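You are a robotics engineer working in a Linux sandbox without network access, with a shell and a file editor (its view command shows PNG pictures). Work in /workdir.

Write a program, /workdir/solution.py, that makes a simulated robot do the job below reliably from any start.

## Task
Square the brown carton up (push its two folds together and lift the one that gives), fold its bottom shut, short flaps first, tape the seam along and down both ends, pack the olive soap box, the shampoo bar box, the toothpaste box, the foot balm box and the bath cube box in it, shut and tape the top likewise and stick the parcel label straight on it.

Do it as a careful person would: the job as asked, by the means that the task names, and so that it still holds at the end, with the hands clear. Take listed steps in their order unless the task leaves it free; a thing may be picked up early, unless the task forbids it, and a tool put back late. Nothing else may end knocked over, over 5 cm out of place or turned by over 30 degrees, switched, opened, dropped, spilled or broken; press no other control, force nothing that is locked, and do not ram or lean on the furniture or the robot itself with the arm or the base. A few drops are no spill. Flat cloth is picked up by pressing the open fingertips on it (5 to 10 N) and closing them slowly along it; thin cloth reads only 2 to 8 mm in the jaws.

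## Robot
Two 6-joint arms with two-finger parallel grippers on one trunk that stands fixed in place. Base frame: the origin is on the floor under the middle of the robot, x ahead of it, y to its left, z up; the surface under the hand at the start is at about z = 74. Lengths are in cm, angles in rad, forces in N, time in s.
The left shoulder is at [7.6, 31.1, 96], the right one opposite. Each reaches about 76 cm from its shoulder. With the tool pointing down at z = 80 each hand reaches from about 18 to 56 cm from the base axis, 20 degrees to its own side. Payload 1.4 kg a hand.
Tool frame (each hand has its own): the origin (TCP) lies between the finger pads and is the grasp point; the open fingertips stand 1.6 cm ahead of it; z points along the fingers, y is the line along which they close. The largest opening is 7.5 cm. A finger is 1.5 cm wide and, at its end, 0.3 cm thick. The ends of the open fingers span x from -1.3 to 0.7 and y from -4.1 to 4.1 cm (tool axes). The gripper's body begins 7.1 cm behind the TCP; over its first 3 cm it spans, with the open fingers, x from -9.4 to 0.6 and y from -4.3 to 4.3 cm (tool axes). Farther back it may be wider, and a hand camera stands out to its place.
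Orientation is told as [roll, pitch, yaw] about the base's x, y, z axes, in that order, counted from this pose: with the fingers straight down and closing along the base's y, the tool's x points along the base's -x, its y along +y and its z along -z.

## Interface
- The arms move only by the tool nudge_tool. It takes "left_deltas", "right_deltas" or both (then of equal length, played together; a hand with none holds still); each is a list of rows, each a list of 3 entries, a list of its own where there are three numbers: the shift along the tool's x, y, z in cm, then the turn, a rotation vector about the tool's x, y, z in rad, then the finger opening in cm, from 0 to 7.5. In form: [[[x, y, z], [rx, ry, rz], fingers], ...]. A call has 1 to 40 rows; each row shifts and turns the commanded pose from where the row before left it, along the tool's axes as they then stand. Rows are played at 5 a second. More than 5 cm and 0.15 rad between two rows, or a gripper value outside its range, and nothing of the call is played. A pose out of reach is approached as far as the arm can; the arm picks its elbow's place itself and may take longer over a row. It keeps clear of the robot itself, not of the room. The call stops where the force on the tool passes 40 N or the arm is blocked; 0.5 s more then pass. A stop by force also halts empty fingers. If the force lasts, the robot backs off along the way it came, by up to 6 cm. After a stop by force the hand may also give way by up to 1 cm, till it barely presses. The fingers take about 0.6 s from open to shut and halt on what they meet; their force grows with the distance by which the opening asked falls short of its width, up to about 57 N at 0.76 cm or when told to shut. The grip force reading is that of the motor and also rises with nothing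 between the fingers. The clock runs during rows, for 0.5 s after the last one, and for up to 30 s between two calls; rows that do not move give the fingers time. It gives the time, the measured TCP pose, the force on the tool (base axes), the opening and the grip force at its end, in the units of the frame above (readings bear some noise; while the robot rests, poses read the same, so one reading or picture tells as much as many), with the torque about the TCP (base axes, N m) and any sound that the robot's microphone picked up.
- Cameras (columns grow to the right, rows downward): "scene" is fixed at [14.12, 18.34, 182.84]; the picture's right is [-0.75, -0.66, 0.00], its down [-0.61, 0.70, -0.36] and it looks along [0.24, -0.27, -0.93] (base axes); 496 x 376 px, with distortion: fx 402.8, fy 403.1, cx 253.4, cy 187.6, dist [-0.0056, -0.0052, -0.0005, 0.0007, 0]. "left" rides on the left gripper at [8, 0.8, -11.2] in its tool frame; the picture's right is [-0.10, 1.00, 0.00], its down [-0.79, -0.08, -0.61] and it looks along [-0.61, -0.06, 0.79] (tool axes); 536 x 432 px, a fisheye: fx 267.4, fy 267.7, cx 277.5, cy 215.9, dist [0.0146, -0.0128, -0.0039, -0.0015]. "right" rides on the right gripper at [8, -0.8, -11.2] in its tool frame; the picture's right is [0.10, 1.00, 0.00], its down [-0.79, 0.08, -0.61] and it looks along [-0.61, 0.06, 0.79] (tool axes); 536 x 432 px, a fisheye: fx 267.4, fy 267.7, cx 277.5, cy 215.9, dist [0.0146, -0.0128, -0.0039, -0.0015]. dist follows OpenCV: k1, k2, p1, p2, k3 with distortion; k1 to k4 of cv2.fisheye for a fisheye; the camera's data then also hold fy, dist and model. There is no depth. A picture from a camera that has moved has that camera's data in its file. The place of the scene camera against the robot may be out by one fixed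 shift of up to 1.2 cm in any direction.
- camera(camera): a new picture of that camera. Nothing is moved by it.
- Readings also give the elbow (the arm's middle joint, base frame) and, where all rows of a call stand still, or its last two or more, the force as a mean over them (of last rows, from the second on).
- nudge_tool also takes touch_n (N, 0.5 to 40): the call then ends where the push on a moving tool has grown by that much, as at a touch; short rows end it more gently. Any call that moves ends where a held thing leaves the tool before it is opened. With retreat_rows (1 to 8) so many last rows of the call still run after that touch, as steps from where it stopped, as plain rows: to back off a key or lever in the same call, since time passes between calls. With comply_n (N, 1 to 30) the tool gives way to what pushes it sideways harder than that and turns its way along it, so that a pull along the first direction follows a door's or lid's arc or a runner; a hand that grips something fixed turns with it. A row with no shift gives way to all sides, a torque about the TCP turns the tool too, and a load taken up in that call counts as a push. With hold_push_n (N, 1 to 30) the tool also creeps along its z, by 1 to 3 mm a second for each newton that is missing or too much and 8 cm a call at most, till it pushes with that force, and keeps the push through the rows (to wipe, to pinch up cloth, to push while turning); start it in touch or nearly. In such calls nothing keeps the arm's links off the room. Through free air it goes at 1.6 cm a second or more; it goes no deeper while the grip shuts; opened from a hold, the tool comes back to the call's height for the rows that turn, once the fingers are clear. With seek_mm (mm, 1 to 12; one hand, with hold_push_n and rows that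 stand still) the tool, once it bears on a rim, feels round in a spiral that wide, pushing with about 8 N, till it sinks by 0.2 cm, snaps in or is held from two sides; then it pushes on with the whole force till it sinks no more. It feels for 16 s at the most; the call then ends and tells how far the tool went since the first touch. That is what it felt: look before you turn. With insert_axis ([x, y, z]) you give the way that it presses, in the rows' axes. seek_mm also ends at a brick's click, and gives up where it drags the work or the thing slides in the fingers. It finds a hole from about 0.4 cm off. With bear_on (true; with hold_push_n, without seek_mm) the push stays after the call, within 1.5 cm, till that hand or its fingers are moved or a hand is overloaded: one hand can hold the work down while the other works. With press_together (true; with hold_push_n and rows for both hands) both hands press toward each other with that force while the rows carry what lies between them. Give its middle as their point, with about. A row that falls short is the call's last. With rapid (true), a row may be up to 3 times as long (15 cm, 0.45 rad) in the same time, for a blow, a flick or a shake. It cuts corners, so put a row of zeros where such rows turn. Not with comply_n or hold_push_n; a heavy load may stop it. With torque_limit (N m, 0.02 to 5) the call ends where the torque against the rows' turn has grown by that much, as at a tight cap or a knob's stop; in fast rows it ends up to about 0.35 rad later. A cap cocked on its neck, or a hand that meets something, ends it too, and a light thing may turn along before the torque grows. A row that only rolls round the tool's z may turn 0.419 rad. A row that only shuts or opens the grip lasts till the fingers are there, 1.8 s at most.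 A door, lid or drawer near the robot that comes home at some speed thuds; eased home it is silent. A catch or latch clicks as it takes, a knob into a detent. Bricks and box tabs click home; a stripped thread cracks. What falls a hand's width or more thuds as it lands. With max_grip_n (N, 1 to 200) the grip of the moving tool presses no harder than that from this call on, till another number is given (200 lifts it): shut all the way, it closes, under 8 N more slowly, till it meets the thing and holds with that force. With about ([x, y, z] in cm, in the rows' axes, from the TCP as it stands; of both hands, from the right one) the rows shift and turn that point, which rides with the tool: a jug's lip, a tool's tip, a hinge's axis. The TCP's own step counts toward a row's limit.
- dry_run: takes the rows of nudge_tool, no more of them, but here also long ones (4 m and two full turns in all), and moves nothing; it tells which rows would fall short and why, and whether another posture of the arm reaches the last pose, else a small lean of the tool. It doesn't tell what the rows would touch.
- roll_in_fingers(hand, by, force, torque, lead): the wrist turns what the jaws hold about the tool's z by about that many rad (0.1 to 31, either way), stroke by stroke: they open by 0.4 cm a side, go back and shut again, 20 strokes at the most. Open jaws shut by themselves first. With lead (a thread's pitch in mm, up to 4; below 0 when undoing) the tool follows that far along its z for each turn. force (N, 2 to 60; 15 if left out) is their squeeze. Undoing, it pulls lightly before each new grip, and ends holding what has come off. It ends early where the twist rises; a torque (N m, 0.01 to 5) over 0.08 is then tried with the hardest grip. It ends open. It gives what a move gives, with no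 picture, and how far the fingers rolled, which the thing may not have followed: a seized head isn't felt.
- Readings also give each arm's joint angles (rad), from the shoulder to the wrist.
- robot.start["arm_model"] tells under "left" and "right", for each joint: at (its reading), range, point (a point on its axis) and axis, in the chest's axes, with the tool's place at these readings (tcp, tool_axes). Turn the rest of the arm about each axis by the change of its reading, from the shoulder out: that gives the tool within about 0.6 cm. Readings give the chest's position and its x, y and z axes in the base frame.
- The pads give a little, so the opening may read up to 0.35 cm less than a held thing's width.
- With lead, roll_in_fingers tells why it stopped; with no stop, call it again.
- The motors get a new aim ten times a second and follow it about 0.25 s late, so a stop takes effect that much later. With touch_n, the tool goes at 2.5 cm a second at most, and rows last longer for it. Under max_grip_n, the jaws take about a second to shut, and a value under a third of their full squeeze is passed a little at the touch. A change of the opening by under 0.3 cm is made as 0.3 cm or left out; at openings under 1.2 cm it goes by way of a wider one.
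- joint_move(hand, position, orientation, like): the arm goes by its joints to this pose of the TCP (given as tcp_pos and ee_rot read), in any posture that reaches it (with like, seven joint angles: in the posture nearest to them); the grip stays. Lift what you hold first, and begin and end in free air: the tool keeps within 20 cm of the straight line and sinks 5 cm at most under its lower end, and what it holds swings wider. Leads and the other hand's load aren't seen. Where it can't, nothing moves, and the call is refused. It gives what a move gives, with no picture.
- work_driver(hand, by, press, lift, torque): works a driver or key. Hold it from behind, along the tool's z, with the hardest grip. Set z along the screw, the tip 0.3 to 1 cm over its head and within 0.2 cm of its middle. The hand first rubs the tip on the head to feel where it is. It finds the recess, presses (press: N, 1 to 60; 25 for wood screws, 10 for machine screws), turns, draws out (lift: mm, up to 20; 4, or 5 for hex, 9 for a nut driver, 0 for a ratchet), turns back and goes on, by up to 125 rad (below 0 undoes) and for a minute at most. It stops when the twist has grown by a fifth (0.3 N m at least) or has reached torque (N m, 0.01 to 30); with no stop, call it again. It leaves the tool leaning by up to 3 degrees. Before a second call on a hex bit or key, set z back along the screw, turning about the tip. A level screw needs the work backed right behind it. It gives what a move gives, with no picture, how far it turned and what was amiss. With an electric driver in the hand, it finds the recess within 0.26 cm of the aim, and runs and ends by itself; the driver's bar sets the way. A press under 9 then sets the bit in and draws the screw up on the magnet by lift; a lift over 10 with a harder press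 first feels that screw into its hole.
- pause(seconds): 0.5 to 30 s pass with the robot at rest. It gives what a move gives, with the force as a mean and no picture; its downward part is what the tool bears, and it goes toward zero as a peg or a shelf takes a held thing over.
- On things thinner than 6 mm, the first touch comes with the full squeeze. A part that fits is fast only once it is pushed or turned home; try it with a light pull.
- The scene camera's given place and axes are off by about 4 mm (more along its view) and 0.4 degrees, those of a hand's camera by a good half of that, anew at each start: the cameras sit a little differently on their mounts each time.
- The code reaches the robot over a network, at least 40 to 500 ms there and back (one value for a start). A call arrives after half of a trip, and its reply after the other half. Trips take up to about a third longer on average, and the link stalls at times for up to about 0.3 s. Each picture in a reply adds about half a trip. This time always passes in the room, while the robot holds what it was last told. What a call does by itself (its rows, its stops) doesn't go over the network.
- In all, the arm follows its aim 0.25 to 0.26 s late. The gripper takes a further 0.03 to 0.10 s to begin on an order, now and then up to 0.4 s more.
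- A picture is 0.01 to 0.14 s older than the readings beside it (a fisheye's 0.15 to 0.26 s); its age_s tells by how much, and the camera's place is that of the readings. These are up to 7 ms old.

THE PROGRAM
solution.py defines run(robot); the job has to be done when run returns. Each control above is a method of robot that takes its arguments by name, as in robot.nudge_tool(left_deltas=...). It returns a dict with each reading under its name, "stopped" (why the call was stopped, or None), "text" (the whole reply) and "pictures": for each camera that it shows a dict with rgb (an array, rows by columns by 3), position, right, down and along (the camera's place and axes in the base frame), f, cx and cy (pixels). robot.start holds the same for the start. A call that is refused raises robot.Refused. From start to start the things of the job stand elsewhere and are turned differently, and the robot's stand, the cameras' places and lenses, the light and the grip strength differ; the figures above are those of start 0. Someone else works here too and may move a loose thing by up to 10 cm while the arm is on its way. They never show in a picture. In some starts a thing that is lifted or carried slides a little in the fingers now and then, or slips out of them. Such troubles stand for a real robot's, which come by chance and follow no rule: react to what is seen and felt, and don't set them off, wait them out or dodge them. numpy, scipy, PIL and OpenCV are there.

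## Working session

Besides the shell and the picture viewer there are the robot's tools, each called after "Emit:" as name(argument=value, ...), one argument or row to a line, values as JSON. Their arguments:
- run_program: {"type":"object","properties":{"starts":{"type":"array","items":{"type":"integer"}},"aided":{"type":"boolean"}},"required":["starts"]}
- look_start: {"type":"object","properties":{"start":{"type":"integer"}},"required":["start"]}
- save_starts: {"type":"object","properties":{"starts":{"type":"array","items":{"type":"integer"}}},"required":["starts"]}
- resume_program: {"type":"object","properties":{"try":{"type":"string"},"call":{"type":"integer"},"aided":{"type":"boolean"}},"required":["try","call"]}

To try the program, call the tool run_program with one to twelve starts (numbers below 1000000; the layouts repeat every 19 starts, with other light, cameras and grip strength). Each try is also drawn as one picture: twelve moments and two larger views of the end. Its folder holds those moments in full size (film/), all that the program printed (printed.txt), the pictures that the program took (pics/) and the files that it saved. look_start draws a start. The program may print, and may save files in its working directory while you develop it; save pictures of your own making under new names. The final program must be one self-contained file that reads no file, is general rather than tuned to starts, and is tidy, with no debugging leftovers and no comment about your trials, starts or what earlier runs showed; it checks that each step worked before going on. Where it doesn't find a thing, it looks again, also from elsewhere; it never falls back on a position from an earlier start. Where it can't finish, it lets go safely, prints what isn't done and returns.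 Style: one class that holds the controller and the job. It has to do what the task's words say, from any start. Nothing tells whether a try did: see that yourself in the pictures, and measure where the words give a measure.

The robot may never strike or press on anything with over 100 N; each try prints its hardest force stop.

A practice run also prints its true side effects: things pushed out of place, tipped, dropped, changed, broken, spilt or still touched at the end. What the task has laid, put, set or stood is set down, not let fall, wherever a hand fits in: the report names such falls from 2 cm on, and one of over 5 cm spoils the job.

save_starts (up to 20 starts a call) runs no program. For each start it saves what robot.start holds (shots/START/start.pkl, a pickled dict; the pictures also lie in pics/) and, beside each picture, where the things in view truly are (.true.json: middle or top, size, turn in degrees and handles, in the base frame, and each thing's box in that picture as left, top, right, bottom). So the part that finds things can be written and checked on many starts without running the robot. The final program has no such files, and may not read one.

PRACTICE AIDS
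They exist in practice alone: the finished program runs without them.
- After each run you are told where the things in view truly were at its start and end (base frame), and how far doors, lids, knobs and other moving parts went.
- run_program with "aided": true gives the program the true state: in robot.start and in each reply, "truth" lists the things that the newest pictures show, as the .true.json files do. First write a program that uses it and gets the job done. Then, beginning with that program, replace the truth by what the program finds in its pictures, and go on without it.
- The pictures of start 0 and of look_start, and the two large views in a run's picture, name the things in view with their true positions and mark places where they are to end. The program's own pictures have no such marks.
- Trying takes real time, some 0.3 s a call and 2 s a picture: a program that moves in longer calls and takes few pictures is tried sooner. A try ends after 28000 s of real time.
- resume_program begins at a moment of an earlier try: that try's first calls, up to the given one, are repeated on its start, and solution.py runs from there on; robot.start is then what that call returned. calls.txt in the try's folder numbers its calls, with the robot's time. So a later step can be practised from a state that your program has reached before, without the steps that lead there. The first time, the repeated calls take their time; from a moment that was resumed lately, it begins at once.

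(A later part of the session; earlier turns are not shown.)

```bash
cd /workdir; cat src/dev.py; cat w/dry2.py w/par.sh w/lg.sh
```

```text
# ---------------------------------------------------------------- development only
import base64, pickle, traceback, zlib


def F(v, n=1):
    return "(" + " ".join(f"{x:.{n}f}" for x in np.ravel(v)) + ")"


plain = lambda o: (type(o).__name__, [plain(x) for x in o]) if hasattr(o, "_fields") else ("dict", {k: plain(v) for k, v in o.items()}) if isinstance(o, dict) else (type(o).__name__, [plain(x) for x in o]) if isinstance(o, (list, tuple)) else ("raw", o)
_print = print
def print(*a):
    with open("log.txt", "a") as f:
        _print(*a, file=f)


class Counting:
    def __init__(self, robot, n):
        self.robot, self.n, self.start, self.Refused = robot, n, robot.start, robot.Refused
        self.truth = robot.start.get("truth")

    def __getattr__(self, name):
        def call(**k):
            r = getattr(self.robot, name)(**k)
            self.n += 1
            new = r.get("truth")
            old = {t["name"]: t for t in self.truth or [] if "centre" in t}
            for t in new or []:
                if t["name"] in old and "carton " not in t["name"] and np.linalg.norm(np.subtract(t["centre"], old[t["name"]]["centre"])) > 1.5:
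                    near = min(np.linalg.norm(np.subtract(r[h + "_tcp_pos"], t["centre"])) for h in SIDE) if "left_tcp_pos" in r else 99
                    grip = min(r.get(h + "_finger_gap", 7.5) if np.linalg.norm(np.subtract(r.get(h + "_tcp_pos", 0), t["centre"])) < 9 else 7.5 for h in SIDE)
                    if "carton" not in t["name"] and grip > 5.9 or near > 25:
                        print(f"   ** MOVED[{self.n}] {t['name']} {old[t['name']]['centre']} {old[t['name']]['yaw']} -> {t['centre']} {t['yaw']} hand {near:.0f}")
            self.truth = new
            return r
        return call


class Dev(CartonPacker):
    T = None
    fake = None

    def play(self, rows, options):
        qs = {h: inverse_kinematics(AS_READ[h], *(np.array([pose[k] for _, pose in rows[h]]) for k in (0, 1)))[0] if h in rows
              else inverse_kinematics(AS_READ[h], *self.sent[h])[0] for h in SIDE}
        qa = {h: self.solved(h, [a for a, _ in rows[h]])[0] if h in rows else self.joints(h) for h in SIDE}
        apart = [self.arms_apart("left", q["left"], q["right"]).min() + 1.5 for q in (qs, qa)]
        if min(apart) < 1.5:
            print("   !! arms apart (cmd, aim)", F(apart))
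        for h in rows:
            cen, rad = arm_balls(self.arms[h], qa[h], self.tool_balls(h, rows[h][0][0].gap))
            near = [(round(min((block_distance(b, cen) - rad).min() for b in bl), 1), nm) for nm, bl in self.blocks.items() if nm in ("leaflet", "feeder", "robot") or nm in BOXES and nm not in self.packed and h == "right"]
            if min(near)[0] < 0.5 and "pinch" not in str(options):
                self.warn(f"{h} {min(near)[0]} {min(near)[1]} in " + "<".join(f.name for f in traceback.extract_stack()[-3:-6:-1]))
        stopped = super().play(rows, options)
        if stopped:
            print(f"   ## STOP[{self.robot.n}]", self.last["stopped"], "in", "<".join(f.name for f in traceback.extract_stack()[-3:-6:-1]))
        return stopped

    def warn(self, text):
        print("   !! near", text)

    def say(self, hand, label="", at=TIP):
        p, R = self.pose(hand)
        a = self.aim[hand]
        print(f"[{self.robot.n}] {label} {hand[0]} at={F(p + R @ at)} e={F(p + R @ at - a.p - a.R @ at)} f={F(self.felt(hand, at))} g={self.opening(hand)} {self.last['stopped'] or ''}")

    def truth(self, label="", cam=None, quiet=False):
        if cam:
            self.robot.camera(camera=cam)
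        if self.robot.truth is None:
            return {}
        T = {t["name"].replace("brown carton ", ""): t for t in self.robot.truth}
        self.T = dict(self.T or {}, **T)
        W = {"".join(w[0] for w in k.split()): t["now"] for k, t in T.items() if "now" in t}
        wall = W.get("lw", W.get("rw", 180 - W.get("bw", 180)))
        s = f"wall={wall:.0f} " + " ".join(f"{k}={a:.0f}" for k, a in sorted(W.items()) if k[-1] == "f" and abs(a) > 0.6)
        c, i = T.get("brown carton"), T.get("inside")
        if not quiet:
            print(f"  T{self.robot.n}", label, s, (c["centre"], c["yaw"], c["tilt"]) if c else "", ("in", i["top"], i["yaw"]) if i and not c else "")
        return T

    def dbg(self, label, *hands):
        self.truth(label)
        if hands:
            print("      ", *[f"{h[0]}: e={F(self.point(h, self.aim[h].at) - self.aim[h].p - self.aim[h].R @ self.aim[h].at)} f={F(self.felt(h, self.aim[h].at))} g={self.opening(h)}" for h in hands], self.last["stopped"] or "")

    def dbg_roller(self, step):
        top, d, n = self.seam()
        at = self.aim["right"].at; p = self.point("right", at) - top; f = self.felt("right", at)
        c = (self.truth(quiet=True).get("brown carton") or {})
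        print(f"  R{self.robot.n}", F(step), "->", F([p @ d, p @ n, p[2]]), "f", F([f @ d, f @ n, f[2]]), c.get("centre", ""), c.get("yaw", ""), self.last["stopped"] or "", *re.findall("heard.*", self.last["text"]))

    def dbg_pictures(self):
        self.robot.camera(camera="left")
        T = self.truth("", "scene", True)
        g = T.get("blue tape gun") or {}
        if "handles" in g:
            top, d, n = self.seam()
            v = unit(np.array(g["centre"]) - g["handles"][0]); R = frame(-n - (-n @ v) * v, v) @ turned(UP, -9.9)
            p = np.array(g["centre"]) + R @ GUN_ROLLER - top
            print("       TRUE roller", F([p @ d, p @ n, p[2]]), g["tilt"], g["yaw"])

    def true_carton(self, E):
        T = self.truth("see", None, True)
        if not T:
            return None
        f = T.get("brown carton")
        if f is None:
            f = dict(T["inside"]) if "inside" in T else None
        ref = self.T["brown carton"] if f is None else f
        R = turned(UP, wrapped(ref["yaw"] - bearing(E.R[:, 0]), 180)) @ E.R
        W = {k: t["now"] for k, t in T.items() if "now" in t}
        shear = W.get("left wall", W.get("right wall", 180 - W.get("back wall", 180 - E.shear)))
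        if E.shut: shear = 90.0
        tube = E._replace(R=R, shear=shear)
        for name, ks in (("brown carton", (1, 3)), ("back wall", (1, 3)), ("left wall", (0, 2)), ("right wall", (0, 2))):
            if name in T:
                P = panels(tube)
                off = min((np.array(T[name]["centre"]) - P[k].centre for k in ks), key=np.linalg.norm)
                tube = tube._replace(centre=tube.centre + off)
                break
        flaps = list(E.flaps)
        for name, t in T.items():
            if name.endswith("flap") and (np.array(t["pivot"]) - tube.centre) @ tube.R[:, 2] > 0:
                flaps[int(np.argmin([np.linalg.norm(side_of(tube, k)[0] - t["pivot"]) for k in range(4)]))] = t["now"]
        return on_table(tube._replace(flaps=tuple(flaps)))

    def look(self, camera):
        view = super().look(camera)
        with open("looks.pkl", "ab") as f:
            pickle.dump(plain((self.robot.n, camera, view._replace(tint=None, light=None), {h: self.read_joints(h) for h in SIDE}, self.arms, None, self.robot.truth, self.blocks, self.poses, self.held)), f)
        return view

    def true_of(self, name):
        T = {t["name"].replace("brown carton ", ""): t for t in self.robot.truth or []}
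        t = T.get({"gun": "blue tape gun", "feeder": "parcel label", "flat": "brown carton"}.get(name, name))
        if t:
            return np.array([*(np.array(t["centre"]) + 8 * heading(t["yaw"]) * (name == "flat"))[:2], t["yaw"] + 90 * (name == "feeder")])

    def off(self, name, pose):
        t = self.true_of(name)
        if t is None:
            return "at " + F(pose)
        e = np.array(pose) - t
        return "err " + F([*e[:2], wrapped(e[2], 90 if name in ("shampoo bar box", "foot balm box") else 180 if name in BOXES else 360)])

    def dbg_found(self, name, view, score, support, pose):
        print(f"   find[{self.robot.n}{'h' if view.lens[3] else 's'}] {name[:7]} {self.__dict__.pop('score', 0):.2f}/{support:.2f}/{score} {F(pose, 0)} {self.off(name, pose)}")

    def dbg_thing(self, name, pose):
        print(f"   laid[{self.robot.n}] {name[:7]} {F(pose, 0)} {self.off(name, pose)}")

    def dbg_carton(self, view, E, t, fit, first, agree):
        true = None
        try:
            true = self.true_carton(t)
            err = f"err {F((t.centre - true.centre)[:2])} yaw {wrapped(bearing(t.R[:, 0]) - bearing(true.R[:, 0]), 180):.1f} sh {t.shear - true.shear:.1f} true flaps {F(true.flaps, 0)}"
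        except Exception as e:
            err = repr(e)
        print(f"   SEE[{self.robot.n}] {F(t.centre)} yaw {bearing(t.R[:, 0]):.0f} sh {t.shear:.0f} fl {F(t.flaps, 0)} agree {first:.2f}/{agree:.2f} sup {fit.support:.2f} | {err} | exp {F((E.centre - t.centre)[:2])} {wrapped(bearing(E.R[:, 0]) - bearing(t.R[:, 0]), 180):.0f} {E.shear - t.shear:.0f}")
        with open("cartons.pkl", "ab") as f:
            pickle.dump(plain((self.robot.n, view._replace(tint=None, light=None), E, t, true, self.blocks)), f)

    def dbg_label(self, what):
        top, d, n = self.seam()
        self.robot.camera(camera="scene" if what in ("over", "pressed", "left") else "right")
        t = [t for t in self.robot.truth or [] if t["name"] == "parcel label"]
        print("     L", self.robot.n, what, [(F([(x["centre"] - top) @ v for v in (d, n, UP)]), round(wrapped(x["yaw"] + 90 - bearing(d), 180)), x["tilt"], x["foot_top_z"]) for x in t], self.opening("right"), F(self.felt("right")), self.last["stopped"] or "", *re.findall("heard.*", self.last["text"]))

    def dbg_packed(self):
        self.truth("packed", "left"); self.true_boxes()

    def dbg_inspect(self):
        top, d, n = self.seam()
        views = {"top": self.look("scene")}; calls = {"top": self.robot.n}
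        for hand in SIDE:
            out = SIDE[hand] * d
            if any(self.look_at(hand, top + 12 * out - 4 * UP, far, face=out) for far in (24, 20, 28)):
                views[hand] = self.look(hand); calls[hand] = self.robot.n
            self.park(hand)
        print("   INSPECT", calls)
        with open("inspect.pkl", "ab") as f:
            pickle.dump(plain((calls, {k: v._replace(tint=None, light=None) for k, v in views.items()}, self.carton)), f)

    def nearest(self, hand, aim, names=("walls", "short flaps", "long flaps")):
        tool = self.tool_balls(hand, aim.gap)
        cen, rad = arm_balls(self.arms[hand], self.solved(hand, [aim])[0][0], tool)
        d, nm, k, i = min(((block_distance(b, cen) - rad).min(), nm, k, (block_distance(b, cen) - rad).argmin()) for nm in names for k, b in enumerate(self.blocks[nm]))
        return f"{d:.1f} {nm[0]}{k} {F(tool[i - 13][:3], 0) if i >= 13 else i}"

    def true_boxes(self):
        top, d, n = self.seam()
        for t in self.robot.truth or []:
            p = np.array(t.get("centre", [999, 0, 0])) - top
            if t["name"] in BOXES and np.linalg.norm(p[:2]) < 14:
                print("       ", t["name"][:8], F([p @ d, p @ n, t["centre"][2] - TABLE]), "yaw", round(wrapped(t["yaw"] - bearing(d), 180)), "tilt", t["tilt"], t["foot_top_z"])

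    def mark(self, name):
        state = {k: v for k, v in self.__dict__.items() if k not in ("robot", "last")}
        with open(f"state_{name}.pkl", "wb") as f:
            pickle.dump((self.robot.n, name, plain(state), {k: v for k, v in self.last.items() if k not in ("pictures", "truth")}), f)
        print(f"== {name} call {self.robot.n} t={self.last['time_s']:.0f}")


def revive(x):
    kind, v = x
    if kind == "raw":
        return v
    if kind == "dict":
        return {k: revive(w) for k, w in v.items()}
    items = [revive(w) for w in v]
    return items if kind == "list" else tuple(items) if kind == "tuple" else globals()[kind](*items)


def make(robot, cls):
    if STATE:
        n, name, state, last = pickle.loads(zlib.decompress(base64.b64decode(STATE)))
        c = cls.__new__(cls)
        c.robot, c.last = Counting(robot, n), last
        c.__dict__.update(revive(state))
        return c, name
    return cls(Counting(robot, 0)), None


def stages(robot, steps):
    c, stage = make(robot, Dev)
    names = [n for n, _ in steps]
    import time
    for name, step in steps[names.index(stage) + 1 if stage else 0:]:
        for k in range(3):
            try:
                if k:
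                    c.withdraw(); c.look_over()
                step(c)
                break
            except (Trouble, robot.Refused) as e:
                print("!! TROUBLE", name, c.robot.n, e, "|", c.last["stopped"], "|", " < ".join(f.name for f in traceback.extract_tb(e.__traceback__)[::-1][:4]))
                _print("trouble", name, c.robot.n, e)
            except Exception:
                print(traceback.format_exc()); _print("crash", name, c.robot.n); return
        else:
            return
        c.mark(name); print("   cpu", round(time.process_time()))
    _print("done")
"""planning check with a perfect robot and no pictures: dry2.py layouts 'stage,stage' [-v]"""
from vis import *
from s12 import truth
import time
V='-v' in sys.argv
import off; _print=off._print
if not V: off.print=lambda *a: None
class Perfect:
    Refused=RuntimeError
    def __init__(s,N): s.start=pickle.load(open(f'/workdir/shots/{N}/start.pkl','rb')); s.t=0
    def reply(s):
        c=s.c; d=dict(c.last,stopped=None,text="snap",truth=None,time_s=s.t)
        for h in SIDE:
            d[h+"_tcp_pos"]=c.aim[h].p; d[h+"_ee_rot"]=Rotation.from_matrix(c.aim[h].R@TOOL_DOWN.T).as_euler("xyz"); d[h+"_finger_gap"]=c.aim[h].gap or (c.w if h==c.wh else 0)
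        return d
    def nudge_tool(s,**k): s.t+=0.8+0.2*len(k.get("left_deltas") or k.get("right_deltas")); return s.reply()
    def pause(s,seconds): s.t+=seconds; return s.reply()
class Dry(Dev):
    w,wh=0,None
    def look(s,cam): return s.view
    def refine(s,name,*a,**k): return s.find(name)
    def find(s,name,*a,**k):
        if name not in s.blocks and name!="flat": s.set_pose(name,s.poses[name])
        return True
    def see_carton(s,*a,**k): return s.carton
    def dbg_pictures(s): pass
    def dbg_label(s,w): pass
    def dbg_packed(s): pass
    def dbg_inspect(s): s.acts.append("see"+"".join(h[0] for h in SIDE if any(s.look_at(h, s.seam()[0] + 12 * SIDE[h]*s.seam()[1] - 4 * UP, far, face=SIDE[h]*s.seam()[1]) for far in (24,20,28)) and not s.park(h)))
    def warn(s,t):
        k=t.split(" ",2)[2]
        if k not in s.__dict__.setdefault("warned",[]) and not ("box" in k and "put_aside" in k) and not ("feeder" in k and "fetch_label" in k): s.warned.append(k); s.acts.append("["+t[0]+t[t.index(" "):].split("<")[0]+"]")
    def pick(s,hand,name,grip): s.wh=hand; s.w=s.box_grip(s.blocks[name][0],*grip)[1]; s.acts.append(hand[0]+":"+name[:4]); super().pick(hand,name,grip)
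    def take_gun(s,*a): s.wh,s.w="right",2.2; super().take_gun(*a)
    def lay_gun(s,pose,*a): s.acts.append("gun"+F(s.poses["gun"],0)+F(pose,0)); super().lay_gun(pose,*a)
    def slide_flat(s,place,yaw): s.acts.append("flat"+F(place,0)); super().slide_flat(place,yaw)
    def drag(s,name):
        super().drag(name); h=[h for h in SIDE if h in s.moved][0]; s.acts.append("drag"+h[0]+name[:4]); s.set_pose(name,[*s.moved[h][-1].p[:2]+(s.moved[h][-1].R@TIP)[:2],s.poses[name][2]])
    def move(s,**k):
        if k.get("step")==1.2: s.moved=k
        return super().move(**k)
    def roll(s,*steps,**k):
        a,z=super().roll(*steps,**k)
        return (a,z-3) if len(steps)==1 and len(steps[0])==5 and steps[0][4]==7 and a>12.5 else (a,z)
LEAF={0:(78,-10,-2),1:(64.7,-5.7,-4),2:(76,6.4,0),3:(67.7,.6,-1),4:(75,-1,2),5:(75.6,-3.7,1),6:(73.8,0,-1),7:(65.3,2.4,-2),8:(64.6,-3.5,-1),9:(69.7,1,1),10:(80,-7.7,0),11:(66.7,9,5),12:(65,0,-6),13:(73.6,1,-4),14:(63,-5,2),15:(54.5,-39,-45),16:(79.7,10,1.5),17:(76,-3,0),18:(61,-13,-1)}
GUNS={0:(50,-56,-4),1:(36,-44,22),2:(47,-39,10),3:(36,-48.5,22),4:(49,-54,16),5:(48,-47,16),9:(47,-49,12),11:(43,-39,17),12:(36,-44,12),15:(3.9,-55.5,-54),17:(47.6,-48.2,0)}
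def world(N):
    r=Perfect(N); c=Dry(Counting(r,0)); r.c=c; c.acts=[]; T=truth(N); c.robot.truth=list(T.values())
    p=r.start['pictures']['scene']; c.view=v=developed(p,balls_at({}))
    for name in ("feeder","gun","flat",*BOXES):
        t=c.true_of(name)
        if name=="gun" and N in GUNS: t=GUNS[N]
        if name=="flat" and t is None: t={11:(36,0,-90),16:(51,0,-79)}[N]
        if t is None: t={"gun":(LEAF[N][0]-28,-47,10),"feeder":(28,-57,-50) if N==15 else (60,-38,0)}.get(name,(36,40,0)); _print("   (no truth for",name,")")
        c.set_pose(name,t)
    c.robot.truth=None
    c.set_pose("leaflet",LEAF[N]); c.calibrate=lambda h,names:None; c.survey()
    c.table=np.float32([(np.array([*LEAF[N][:2],0])+turned(UP,LEAF[N][2])@[x,y,0])[:2] for x,y in ((-50,-75),(25,-75),(25,60),(-50,60))])[:,None]
    return c
ALL="make_room();open_carton();fold_shut();tape_shut();turn_over();pack_boxes();fold_shut();tape_shut();return_gun();stick_label()"
if __name__=="__main__":
  for N in eval(sys.argv[1]):
    t0=time.time(); c=world(N)
    try:
        for st in (ALL if sys.argv[2]=="all" else sys.argv[2]).split(";"): eval("c."+st)
        res="ok"
    except Trouble as e: res="TROUBLE "+st+" "+str(e)+" | "+" < ".join(f.name for f in traceback.extract_tb(e.__traceback__)[::-1][:4])
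    _print(N,res,*c.acts,f"t={c.last['time_s']:.0f} calls={c.robot.n} cpu={time.time()-t0:.0f}",flush=True)
#!/bin/bash
# par.sh 'stages' : dry run on all layouts
cd /workdir/w; export OMP_NUM_THREADS=1 OPENBLAS_NUM_THREADS=1
timeout 570 python3 dry2.py "${2:-list(range(19))}[::2]" "$1" > /tmp/a.txt 2>&1 &
timeout 570 python3 dry2.py "${2:-list(range(19))}[1::2]" "$1" > /tmp/b.txt 2>&1; wait
cat /tmp/a.txt /tmp/b.txt | cut -c1-260 | tail -50
#!/bin/bash
# lg.sh RUN_START FROM TO : log lines between two call numbers
f=/workdir/runs/${1%_*}_start${1#*_}/log.txt
awk -v a=$2 -v b=$3 '{ if (match($0,/(T|R|L |\[|call |TROUBLE [a-z0-9]+ )[0-9]+[] hs]/)) { s=substr($0,RSTART,RLENGTH); gsub(/TROUBLE [a-z0-9]+ /,"",s); gsub(/[^0-9]/,"",s); if ($0 !~ /choose|pair|clear|slip|lead|foot_top|tilt /) n=s+0 } if (n>=a && n<=b) print }' $f | grep -v "find.*s\]\|cpu\|MOVED\[" | cut -c1-${4:-200}
```

```bash
cd /workdir; cat w/ed.py; cat w/v13.py | head -50; cat w/v11.py | head -40; grep -h " L " runs/075_start191/log.txt runs/075_start193/log.txt | cut -c1-170
```

```text
def sub(p, old, new, count=1):
    p='/workdir/src/'+p; s=open(p).read(); assert old in s, (p, old[:70]); open(p,'w').write(s.replace(old,new,count))
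def cut(p, a, b, new=""):
    p='/workdir/src/'+p; s=open(p).read(); i=s.index(a); j=s.index(b,i) if b else len(s); open(p,'w').write(s[:i]+new+s[j:])
"""v13.py run:call ... carton fits"""
from v11 import *
def cartons(run):
    out={}
    with open(f'/workdir/runs/{run}/cartons.pkl','rb') as f:
        while True:
            try: L=revive(pickle.load(f)); out[L[0]]=L
            except EOFError: return out
if __name__=="__main__":
  ims=[]
  for a in sys.argv[1:]:
    run,call=a.split(':'); run=run.replace('_','_start'); p,v,L=view_of(run,int(call)); c=ctl(L); C=cartons(run)[int(call)]
    im=canvas(p,2); draw(im,v,panels(C[3]),k=2); ims.append(im)
    ev=card_evidence(v,c.screens(*CARTON,"toothpaste box")+[b for n in BOXES for b in c.blocks.get(n,())])
    if len(sys.argv)<4: ims.append(cv2.cvtColor(cv2.resize(np.uint8(127*(ev+1)),None,fx=2,fy=2),cv2.COLOR_GRAY2BGR))
  sheet(ims,2)
"""v11.py name run:call ... draws the thing as believed after that look"""
from vis import *
def looks(run):
    out={}
    with open(f'/workdir/runs/{run}/looks.pkl','rb') as f:
        while True:
            try: L=revive(pickle.load(f)); out[L[0]]=L
            except EOFError: return out
def view_of(run,call,L=None):
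    L=(L or looks(run))[call]; p=pic(pic_of(run,call)); v=developed(p,L[2].balls)
    return p,L[2]._replace(tint=v.tint,light=v.light),L
def ctl(L):
    c=dummy(); c.blocks=dict(L[7]); c.poses=dict(L[8]); c.robot.truth=L[6]; c.robot.n=L[0]; return c
if __name__=="__main__":
  ims=[]
  for a in sys.argv[2:]:
    run,call=a.split(':'); run=run.replace('_','_start'); p,v,L=view_of(run,int(call)); c=ctl(L)
    name=sys.argv[1]; ok=c.find(name,v,c.poses.get(name,(48,-48))[:2],14)
    im=canvas(p)
    t=c.poses.get(name,c.true_of(name))
    if t is not None:
        cols,bl=zip(*((co,b) for co,bs in looks_of(name) for b in bs)); draw(im,v,moved(bl,*t),cols,screens=c.screens(name))
    ims.append(im)
  sheet(ims,3)
     L 379 pinched [('(-31.4 -15.3 -2.1)', 39, 0, [81.5, 83.6])] 0.05 (2.5 -0.3 -3.0) 
     L 381 peeled [('(-22.5 -22.0 6.4)', 39, 47, [87.0, 95.0])] 0.05 (-2.8 0.8 1.7) 
     L 383 over [('(-1.4 3.3 7.2)', 1, 48, [87.8, 95.8])] 0.05 (0.2 -0.1 0.1) 
     L 385 laid [('(-0.6 3.1 0.9)', 1, 0, [84.4, 86.6])] 0.05 (-0.5 -0.1 0.2) 
     L 388 left [('(-0.1 3.0 -0.1)', 1, 0, [84.4, 84.6])] 1.55 (-1.8 0.8 1.4) 
     L 392 pressed [('(-0.1 3.0 -0.1)', 1, 0, [84.4, 84.5])] 4.05 (-0.5 -0.5 1.9) 
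     L 367 pinched [('(-29.4 -10.3 -2.6)', 7, 0, [81.5, 82.5])] 0.82 (8.7 -0.6 -5.7) 
     L 369 peeled [('(-20.2 -12.5 1.0)', 5, 46, [81.5, 89.7])] 0.03 (-0.0 0.0 0.0) stopped in row 11 (right hand): the held thing left the tool; the commanded pose is now
     L 371 over [('(-1.6 1.7 7.5)', -4, 45, [88.1, 96.2])] 0.03 (0.3 0.0 0.0) 
     L 373 laid [('(-0.3 2.1 1.1)', -4, 4, [84.5, 87.0])] 0.03 (1.8 0.3 -0.5) 
     L 376 left [('(0.2 1.9 -0.1)', -7, 1, [84.5, 84.6])] 1.52 (-1.0 -0.2 0.5) 
     L 380 pressed [('(0.2 1.9 -0.1)', -7, 0, [84.4, 84.5])] 4.03 (-0.1 -0.3 0.6) 
```

```bash
cd /workdir; time w/par.sh all "[0,1,2,3]"
```

```text
0 TROUBLE open_carton() the carton's flaps are not in the fingers | lead_by_flaps < shear_square < open_carton < <module> gun(50 -56 -4)(50 -56 26) l:foot l:toot l:sham flat(44 -11) t=160 calls=67 cpu=5
2 TROUBLE open_carton() the carton's flaps are not in the fingers | lead_by_flaps < shear_square < open_carton < <module> gun(47 -39 10)(47 -45 30) l:foot flat(44 -11) t=128 calls=51 cpu=5
1 TROUBLE open_carton() the carton's flaps are not in the fingers | lead_by_flaps < shear_square < open_carton < <module> l:sham l:toot l:oliv l:foot flat(44 -7) t=159 calls=64 cpu=7
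3 TROUBLE open_carton() the carton's flaps are not in the fingers | lead_by_flaps < shear_square < open_carton < <module> l:bath l:toot flat(42 -11) t=127 calls=48 cpu=6
real	0m12.928s
user	0m23.231s
sys	0m0.231s
```

```bash
cd /workdir; for s in 190 191 193 199 200 207; do echo == $s; grep -A3 "fold the short" runs/075_start$s/log.txt | grep -v "pair\|^--" | cut -c1-190 | head -7; done
```

```text
== 190
  T126 pushed wall=90 bbf=-1 lbf=161 rbf=160 ([33.1, -4.6, 87.1], -90.0, 90) 
       l: e=(-0.4 1.0 -0.3) f=(0.1 2.8 -1.6) g=0.0 r: e=(-0.4 -1.0 -0.5) f=(-0.2 -2.8 -0.3) g=0.0 
   SEE[130] (41.5 -4.3 87.1) yaw -90 sh 89 fl (94 -3 98 0) agree 0.97/0.97 sup 0.85 | err (0.2 0.4) yaw 0.2 sh 0.0 true flaps (94 -3 98 0) | exp (-0.1 -0.1) -0 0
== 191
  T123 pushed wall=89 lbf=160 rbf=160 ([32.8, -4.4, 87.1], -89.0, 90) 
       l: e=(-0.4 1.1 -0.3) f=(0.0 2.8 -1.7) g=0.0 r: e=(-0.4 -1.0 -0.4) f=(-0.3 -2.7 -0.8) g=0.0 
   SEE[127] (40.9 -4.4 87.1) yaw -90 sh 90 fl (100 -1 89 0) agree 0.95/0.95 sup 0.63 | err (-0.1 -0.1) yaw -0.6 sh 0.0 true flaps (100 -1 89 0) | exp (-0.2 0.2) 0 0
  T284 pushed wall=88 fbf=90 lbf=93 ltf=157 rbf=90 rtf=112 ([49.8, -3.9, 79.2], -89.0, 90) 
       l: e=(-0.2 1.1 -0.2) f=(-0.1 2.6 -2.0) g=0.0 r: e=(0.0 -0.5 -0.1) f=(-0.1 -0.2 -4.5) g=0.0 
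   SEE[288] (41.4 -4.3 79.3) yaw -89 sh 90 fl (68 -0 85 -1) agree 0.90/0.90 sup 0.79 | err (-0.2 -0.2) yaw 0.1 sh 0.0 true flaps (68 -0 85 -1) | exp (-0.1 -0.2) 0 -0
== 193
  T98 pushed wall=91 lbf=159 ltf=-1 rbf=162 ([33.5, -3.6, 87.1], -92.0, 90) 
       l: e=(-0.3 1.0 -0.2) f=(0.3 3.0 -2.3) g=0.0 r: e=(-0.2 -1.2 -0.3) f=(-0.1 -2.5 -1.6) g=0.0 
   SEE[102] (41.4 -3.4 87.1) yaw -92 sh 91 fl (98 -1 90 -2) agree 0.96/0.96 sup 0.65 | err (-0.2 0.1) yaw 0.3 sh 0.0 true flaps (98 -1 90 -2) | exp (-0.4 0.1) 0 -1
  T273 pushed wall=89 btf=-1 lbf=90 ltf=160 rbf=90 rtf=112 ([49.6, -5.1, 79.2], -89.0, 90) 
       l: e=(-0.7 1.0 -0.4) f=(0.1 3.2 -1.4) g=0.0 r: e=(-0.2 -0.6 -0.0) f=(-0.1 0.0 -5.1) g=0.0 
   SEE[277] (41.0 -5.2 79.3) yaw -89 sh 90 fl (69 -2 93 0) agree 0.89/0.89 sup 0.85 | err (-0.4 0.1) yaw 0.4 sh 0.0 true flaps (69 -2 93 0) | exp (-0.0 0.2) -0 -0
== 199
  T105 pushed wall=90 lbf=162 ltf=-1 rbf=162 ([34.0, -4.0, 87.1], -91.0, 90) 
       l: e=(-0.6 1.1 -0.4) f=(0.2 2.6 -1.7) g=0.0 r: e=(-0.3 -1.0 -0.3) f=(0.1 -2.7 -1.3) g=0.0 
   SEE[109] (41.1 -4.2 87.1) yaw -91 sh 91 fl (97 -1 100 -1) agree 0.96/0.96 sup 0.95 | err (-1.0 -0.2) yaw 0.5 sh 0.0 true flaps (97 -1 100 -1) | exp (-0.2 0.1) -0 1
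== 200
  T156 pushed wall=92 lbf=162 rbf=162 ([33.6, -3.7, 87.1], -91.0, 90) 
       l: e=(-0.7 1.0 0.0) f=(0.6 2.7 -3.2) g=0.0 r: e=(0.0 -0.9 -0.0) f=(0.2 -2.4 -2.7) g=0.0 
   SEE[160] (41.0 -3.6 87.1) yaw -91 sh 93 fl (103 -5 84 3) agree 0.93/0.93 sup 0.73 | err (-0.7 -0.1) yaw -0.1 sh 0.0 true flaps (103 -5 84 3) | exp (-0.2 -0.1) 0 -0
== 207
  T126 pushed wall=91 lbf=161 ltf=-1 rbf=160 ([32.3, -4.1, 87.1], -90.0, 90) 
       l: e=(-0.4 1.0 -0.2) f=(-0.0 2.9 -2.2) g=0.0 r: e=(-0.4 -1.0 -0.2) f=(0.0 -2.8 -1.8) g=0.0 
   SEE[130] (41.2 -4.1 87.1) yaw -90 sh 90 fl (90 -2 101 0) agree 0.96/0.96 sup 0.76 | err (0.7 0.1) yaw -0.3 sh 0.0 true flaps (90 -2 101 0) | exp (-0.0 -0.1) -0 -0
```

```bash
cd /workdir; grep -A2 "pinned\|  T[0-9]* hold\|steady" runs/075_start191/log.txt runs/075_start193/log.txt -h | grep -v "^--\|choose" | cut -c1-170 | head -40; grep -h "  R[0-9]" runs/075_start193/log.txt | head -32 | cut -c1-120
```

```text
  T154 hold wall=88 bbf=90 fbf=90 ftf=1 lbf=97 rbf=97  ('in', [39.8, -7.5, 91.6], -31.0)
       l: e=(-0.4 0.5 -0.0) f=(1.1 -0.8 -17.4) g=5.72 
  R155 (-8.0 4.0 -5.0) -> (-8.2 -0.1 3.6) f (0.1 -0.7 0.9)   
  T173 steady wall=88 bbf=90 fbf=90 lbf=97 rbf=97 ([35.5, -14.6, 87.1], -31.0, 90) 
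       l: e=(0.3 0.8 -0.5) f=(-0.1 -2.7 -15.9) g=0.0 
  R174 (7.8 1.3 42.0 1.0 9.0) -> (8.5 0.4 1.2) f (-0.1 0.5 -9.8) [35.5, -14.6, 87.1] -31.0  heard: rip, rip, rip
  T298 pinned wall=88 bbf=90 btf=-1 fbf=90 rbf=90 rtf=112 ([44.8, -0.1, 79.2], -32.0, 90) 
       r: e=(-1.2 -0.3 -1.1) f=(-0.4 -0.3 -19.0) g=0.0 
  T323 hold wall=88 btf=90 fbf=90 ftf=90 lbf=93 ltf=95 ([44.8, -0.1, 79.2], -32.0, 90) 
       l: e=(-0.8 0.5 -0.1) f=(1.7 -0.9 -17.9) g=5.75 
  R324 (-8.0 4.0 -5.0) -> (-8.2 -0.0 3.7) f (-0.0 -0.4 0.8) [44.8, -0.1, 79.2] -32.0 
  T342 steady wall=88 bbf=90 btf=90 ftf=90 ltf=95 rtf=90 ([44.8, -0.1, 79.2], -32.0, 90) 
       l: e=(0.0 1.0 -0.6) f=(0.1 -2.9 -15.7) g=0.0 
  R343 (7.8 1.2 42.0 1.0 9.0) -> (8.8 0.6 1.1) f (-0.6 0.9 -10.0) [44.8, -0.1, 79.2] -32.0  heard: rip, rip, rip
  T129 hold wall=89 bbf=91 btf=1 fbf=91 ftf=1 lbf=97 ltf=-1 rbf=98  ('in', [40.4, -7.4, 91.6], -32.0)
       l: e=(-0.7 0.5 -0.2) f=(1.2 -0.5 -17.0) g=5.58 
  R130 (-8.0 4.0 -5.0) -> (-8.2 0.0 3.7) f (-0.0 -0.8 1.0)   
  T148 steady wall=89 bbf=91 fbf=91 lbf=99 rbf=98 ([36.0, -14.4, 87.1], -32.0, 90) 
       l: e=(-0.3 0.8 -0.9) f=(0.7 -2.8 -15.1) g=0.0 
  R149 (7.9 1.6 42.0 1.0 9.0) -> (8.9 0.3 1.4) f (-0.9 1.4 -9.7) [36.0, -14.4, 87.1] -32.0  heard: rip, rip, rip
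  T287 pinned wall=89 bbf=90 fbf=90 rbf=90 rtf=112 ([45.0, 0.2, 79.2], -33.0, 90) 
       r: e=(-1.4 0.0 -0.8) f=(-0.1 -0.4 -20.2) g=0.0 
  T312 hold wall=89 btf=90 fbf=90 ftf=90 lbf=90 ltf=98 ([45.0, 0.3, 79.2], -33.0, 90) 
       l: e=(-0.9 0.4 -0.4) f=(1.1 -0.2 -16.6) g=5.68 
  R313 (-8.0 4.0 -5.0) -> (-7.8 0.0 3.8) f (-0.1 -0.6 0.7) [45.0, 0.3, 79.2] -33.0 
  T331 steady wall=89 bbf=90 btf=90 ftf=90 ltf=98 rtf=90 ([45.0, 0.3, 79.2], -33.0, 90) 
       l: e=(-0.4 0.7 -1.3) f=(0.7 -1.4 -13.9) g=0.0 
  R332 (7.9 1.5 42.0 1.0 9.0) -> (9.2 0.5 1.4) f (-1.2 1.8 -11.0) [45.0, 0.3, 79.2] -33.0  heard: rip, rip
  R130 (-8.0 4.0 -5.0) -> (-8.2 0.0 3.7) f (-0.0 -0.8 1.0)   
  R133 (-8.0 1.2 -5.0 0.0 3.0 -5.5) -> (-8.0 -5.4 1.6) f (0.1 0.6 -4.3) [36.1, -14.4, 87.1] -32.0 
  R134 (-16.5 -5.4 -5.0) -> (-16.8 0.2 -4.9) f (0.1 0.9 -1.0) [36.1, -14.4, 87.1] -32.0 
  R135 (-13.0 -5.4 -5.0 4.5) -> (-12.7 0.2 -5.3) f (4.2 -0.6 0.1) [36.1, -14.3, 87.1] -32.0 
  R138 (-12.7 -1.7 -5.0 7.0 -1.0) -> (-12.2 0.2 -1.9) f (6.7 -1.8 1.7) [36.1, -14.3, 87.2] -32.0  heard: rip
  R139 (-12.7 -0.2 -5.0 6.5 -1.0) -> (-12.2 0.2 0.0) f (6.4 -1.0 0.7) [36.0, -14.3, 87.2] -32.0  heard: rip
  R140 (-12.7 -0.4 -5.0 0.8) -> (-12.9 0.2 -0.5) f (0.9 -1.0 0.5) [36.1, -14.3, 87.1] -32.0 
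  R141 (-10.7 2.3 -5.0 0.0 -0.5) -> (-10.8 0.4 2.1) f (-0.2 -1.5 1.4) [36.1, -14.3, 87.1] -32.0 
  R142 (-10.8 1.6 -5.0 0.5 9.0) -> (-10.8 0.1 1.7) f (0.5 0.2 -9.2) [36.1, -14.3, 87.1] -32.0  heard: rip
  R143 (-3.2 1.6 -5.0 1.5 12.0) -> (-2.8 0.1 1.5) f (1.2 -1.2 -11.1) [36.1, -14.3, 87.1] -32.0  heard: rip
  R149 (7.9 1.6 42.0 1.0 9.0) -> (8.9 0.3 1.4) f (-0.9 1.4 -9.7) [36.0, -14.4, 87.1] -32.0  heard: rip, rip, rip
  R152 (9.4 1.6 50.0 1.0 7.5) -> (9.8 0.4 1.3) f (0.9 -0.5 -6.5) [36.0, -14.4, 87.1] -32.0  heard: rip
  R153 (11.0 1.3 50.0 1.0 7.0) -> (12.7 0.7 0.4) f (-1.0 0.6 -6.7) [36.0, -14.4, 87.1] -32.0 
  R154 (11.8 1.3 50.0 1.0 7.0) -> (14.8 -0.2 -2.8) f (0.6 -1.4 0.3) [36.0, -14.4, 87.1] -32.0 
  R155 (14.8 -1.3 50.0) -> (14.9 0.2 -1.8) f (1.0 -1.7 1.6) [36.0, -14.4, 87.1] -32.0 
  R156 (13.3 -1.3 50.0 -3.0 0.8) -> (12.4 -0.5 -1.2) f (-2.4 0.1 -1.2) [36.1, -14.5, 87.1] -32.0 
  R157 (12.4 -6.3 50.0 -5.0 1.0) -> (11.8 -0.5 -6.2) f (-5.7 1.0 -2.0) [36.8, -14.8, 87.1] -30.0  heard: rip
  R160 (13.9 -5.7 40.0) -> (14.1 0.3 -5.9) f (0.8 -1.6 1.2) [36.8, -14.8, 87.1] -30.0 
  R161 (15.4 -4.8 30.0) -> (15.7 0.3 -4.9) f (0.3 -1.2 0.9) [36.8, -14.8, 87.1] -30.0 
  R162 (17.4 -4.2 30.0) -> (17.6 0.5 -3.9) f (-0.1 -0.6 -0.0) [36.8, -14.8, 87.1] -30.0 
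  R163 (19.4 -3.6 30.0) -> (19.7 0.4 -3.4) f (-0.0 -0.8 0.1) [36.8, -14.8, 87.1] -30.0 
  R164 (21.4 -3.0 30.0) -> (21.7 0.4 -2.8) f (-0.2 -0.7 0.1) [36.8, -14.8, 87.1] -30.0  heard: snap
  R313 (-8.0 4.0 -5.0) -> (-7.8 0.0 3.8) f (-0.1 -0.6 0.7) [45.0, 0.3, 79.2] -33.0 
  R316 (-8.0 1.2 -5.0 0.0 3.0 -5.5) -> (-7.6 -5.4 1.5) f (-0.0 0.7 -3.9) [45.0, 0.3, 79.2] -33.0 
  R317 (-16.5 -5.5 -5.0) -> (-16.1 0.1 -4.9) f (0.1 0.7 -1.1) [45.0, 0.3, 79.2] -33.0 
  R318 (-13.0 -5.5 -5.0 4.5) -> (-12.7 0.0 -5.4) f (4.4 0.1 -0.1) [45.0, 0.3, 79.2] -33.0  heard: rip
  R321 (-12.7 -1.8 -5.0 7.0 -1.0) -> (-12.1 0.1 -1.8) f (6.7 -0.6 1.4) [45.0, 0.3, 79.2] -33.0  heard: snap, rip
  R322 (-12.7 -0.5 -5.0 6.5 -1.0) -> (-12.2 0.2 -0.5) f (6.3 -0.8 1.6) [45.0, 0.3, 79.2] -33.0  heard: rip
  R323 (-12.7 -0.5 -5.0 0.8) -> (-12.8 0.0 -0.7) f (1.0 -0.5 0.8) [45.0, 0.3, 79.2] -33.0 
  R324 (-10.7 2.2 -5.0 0.0 -0.5) -> (-10.4 0.3 2.5) f (-0.1 -0.4 0.3) [45.0, 0.3, 79.2] -33.0 
  R325 (-10.4 1.5 -5.0 0.5 9.0) -> (-10.0 0.1 1.7) f (0.4 -0.1 -9.1) [45.0, 0.3, 79.2] -33.0  heard: rip
  R326 (-3.2 1.5 -5.0 1.5 12.0) -> (-2.6 -0.2 1.5) f (1.4 0.1 -12.1) [45.0, 0.3, 79.2] -33.0  heard: rip
```

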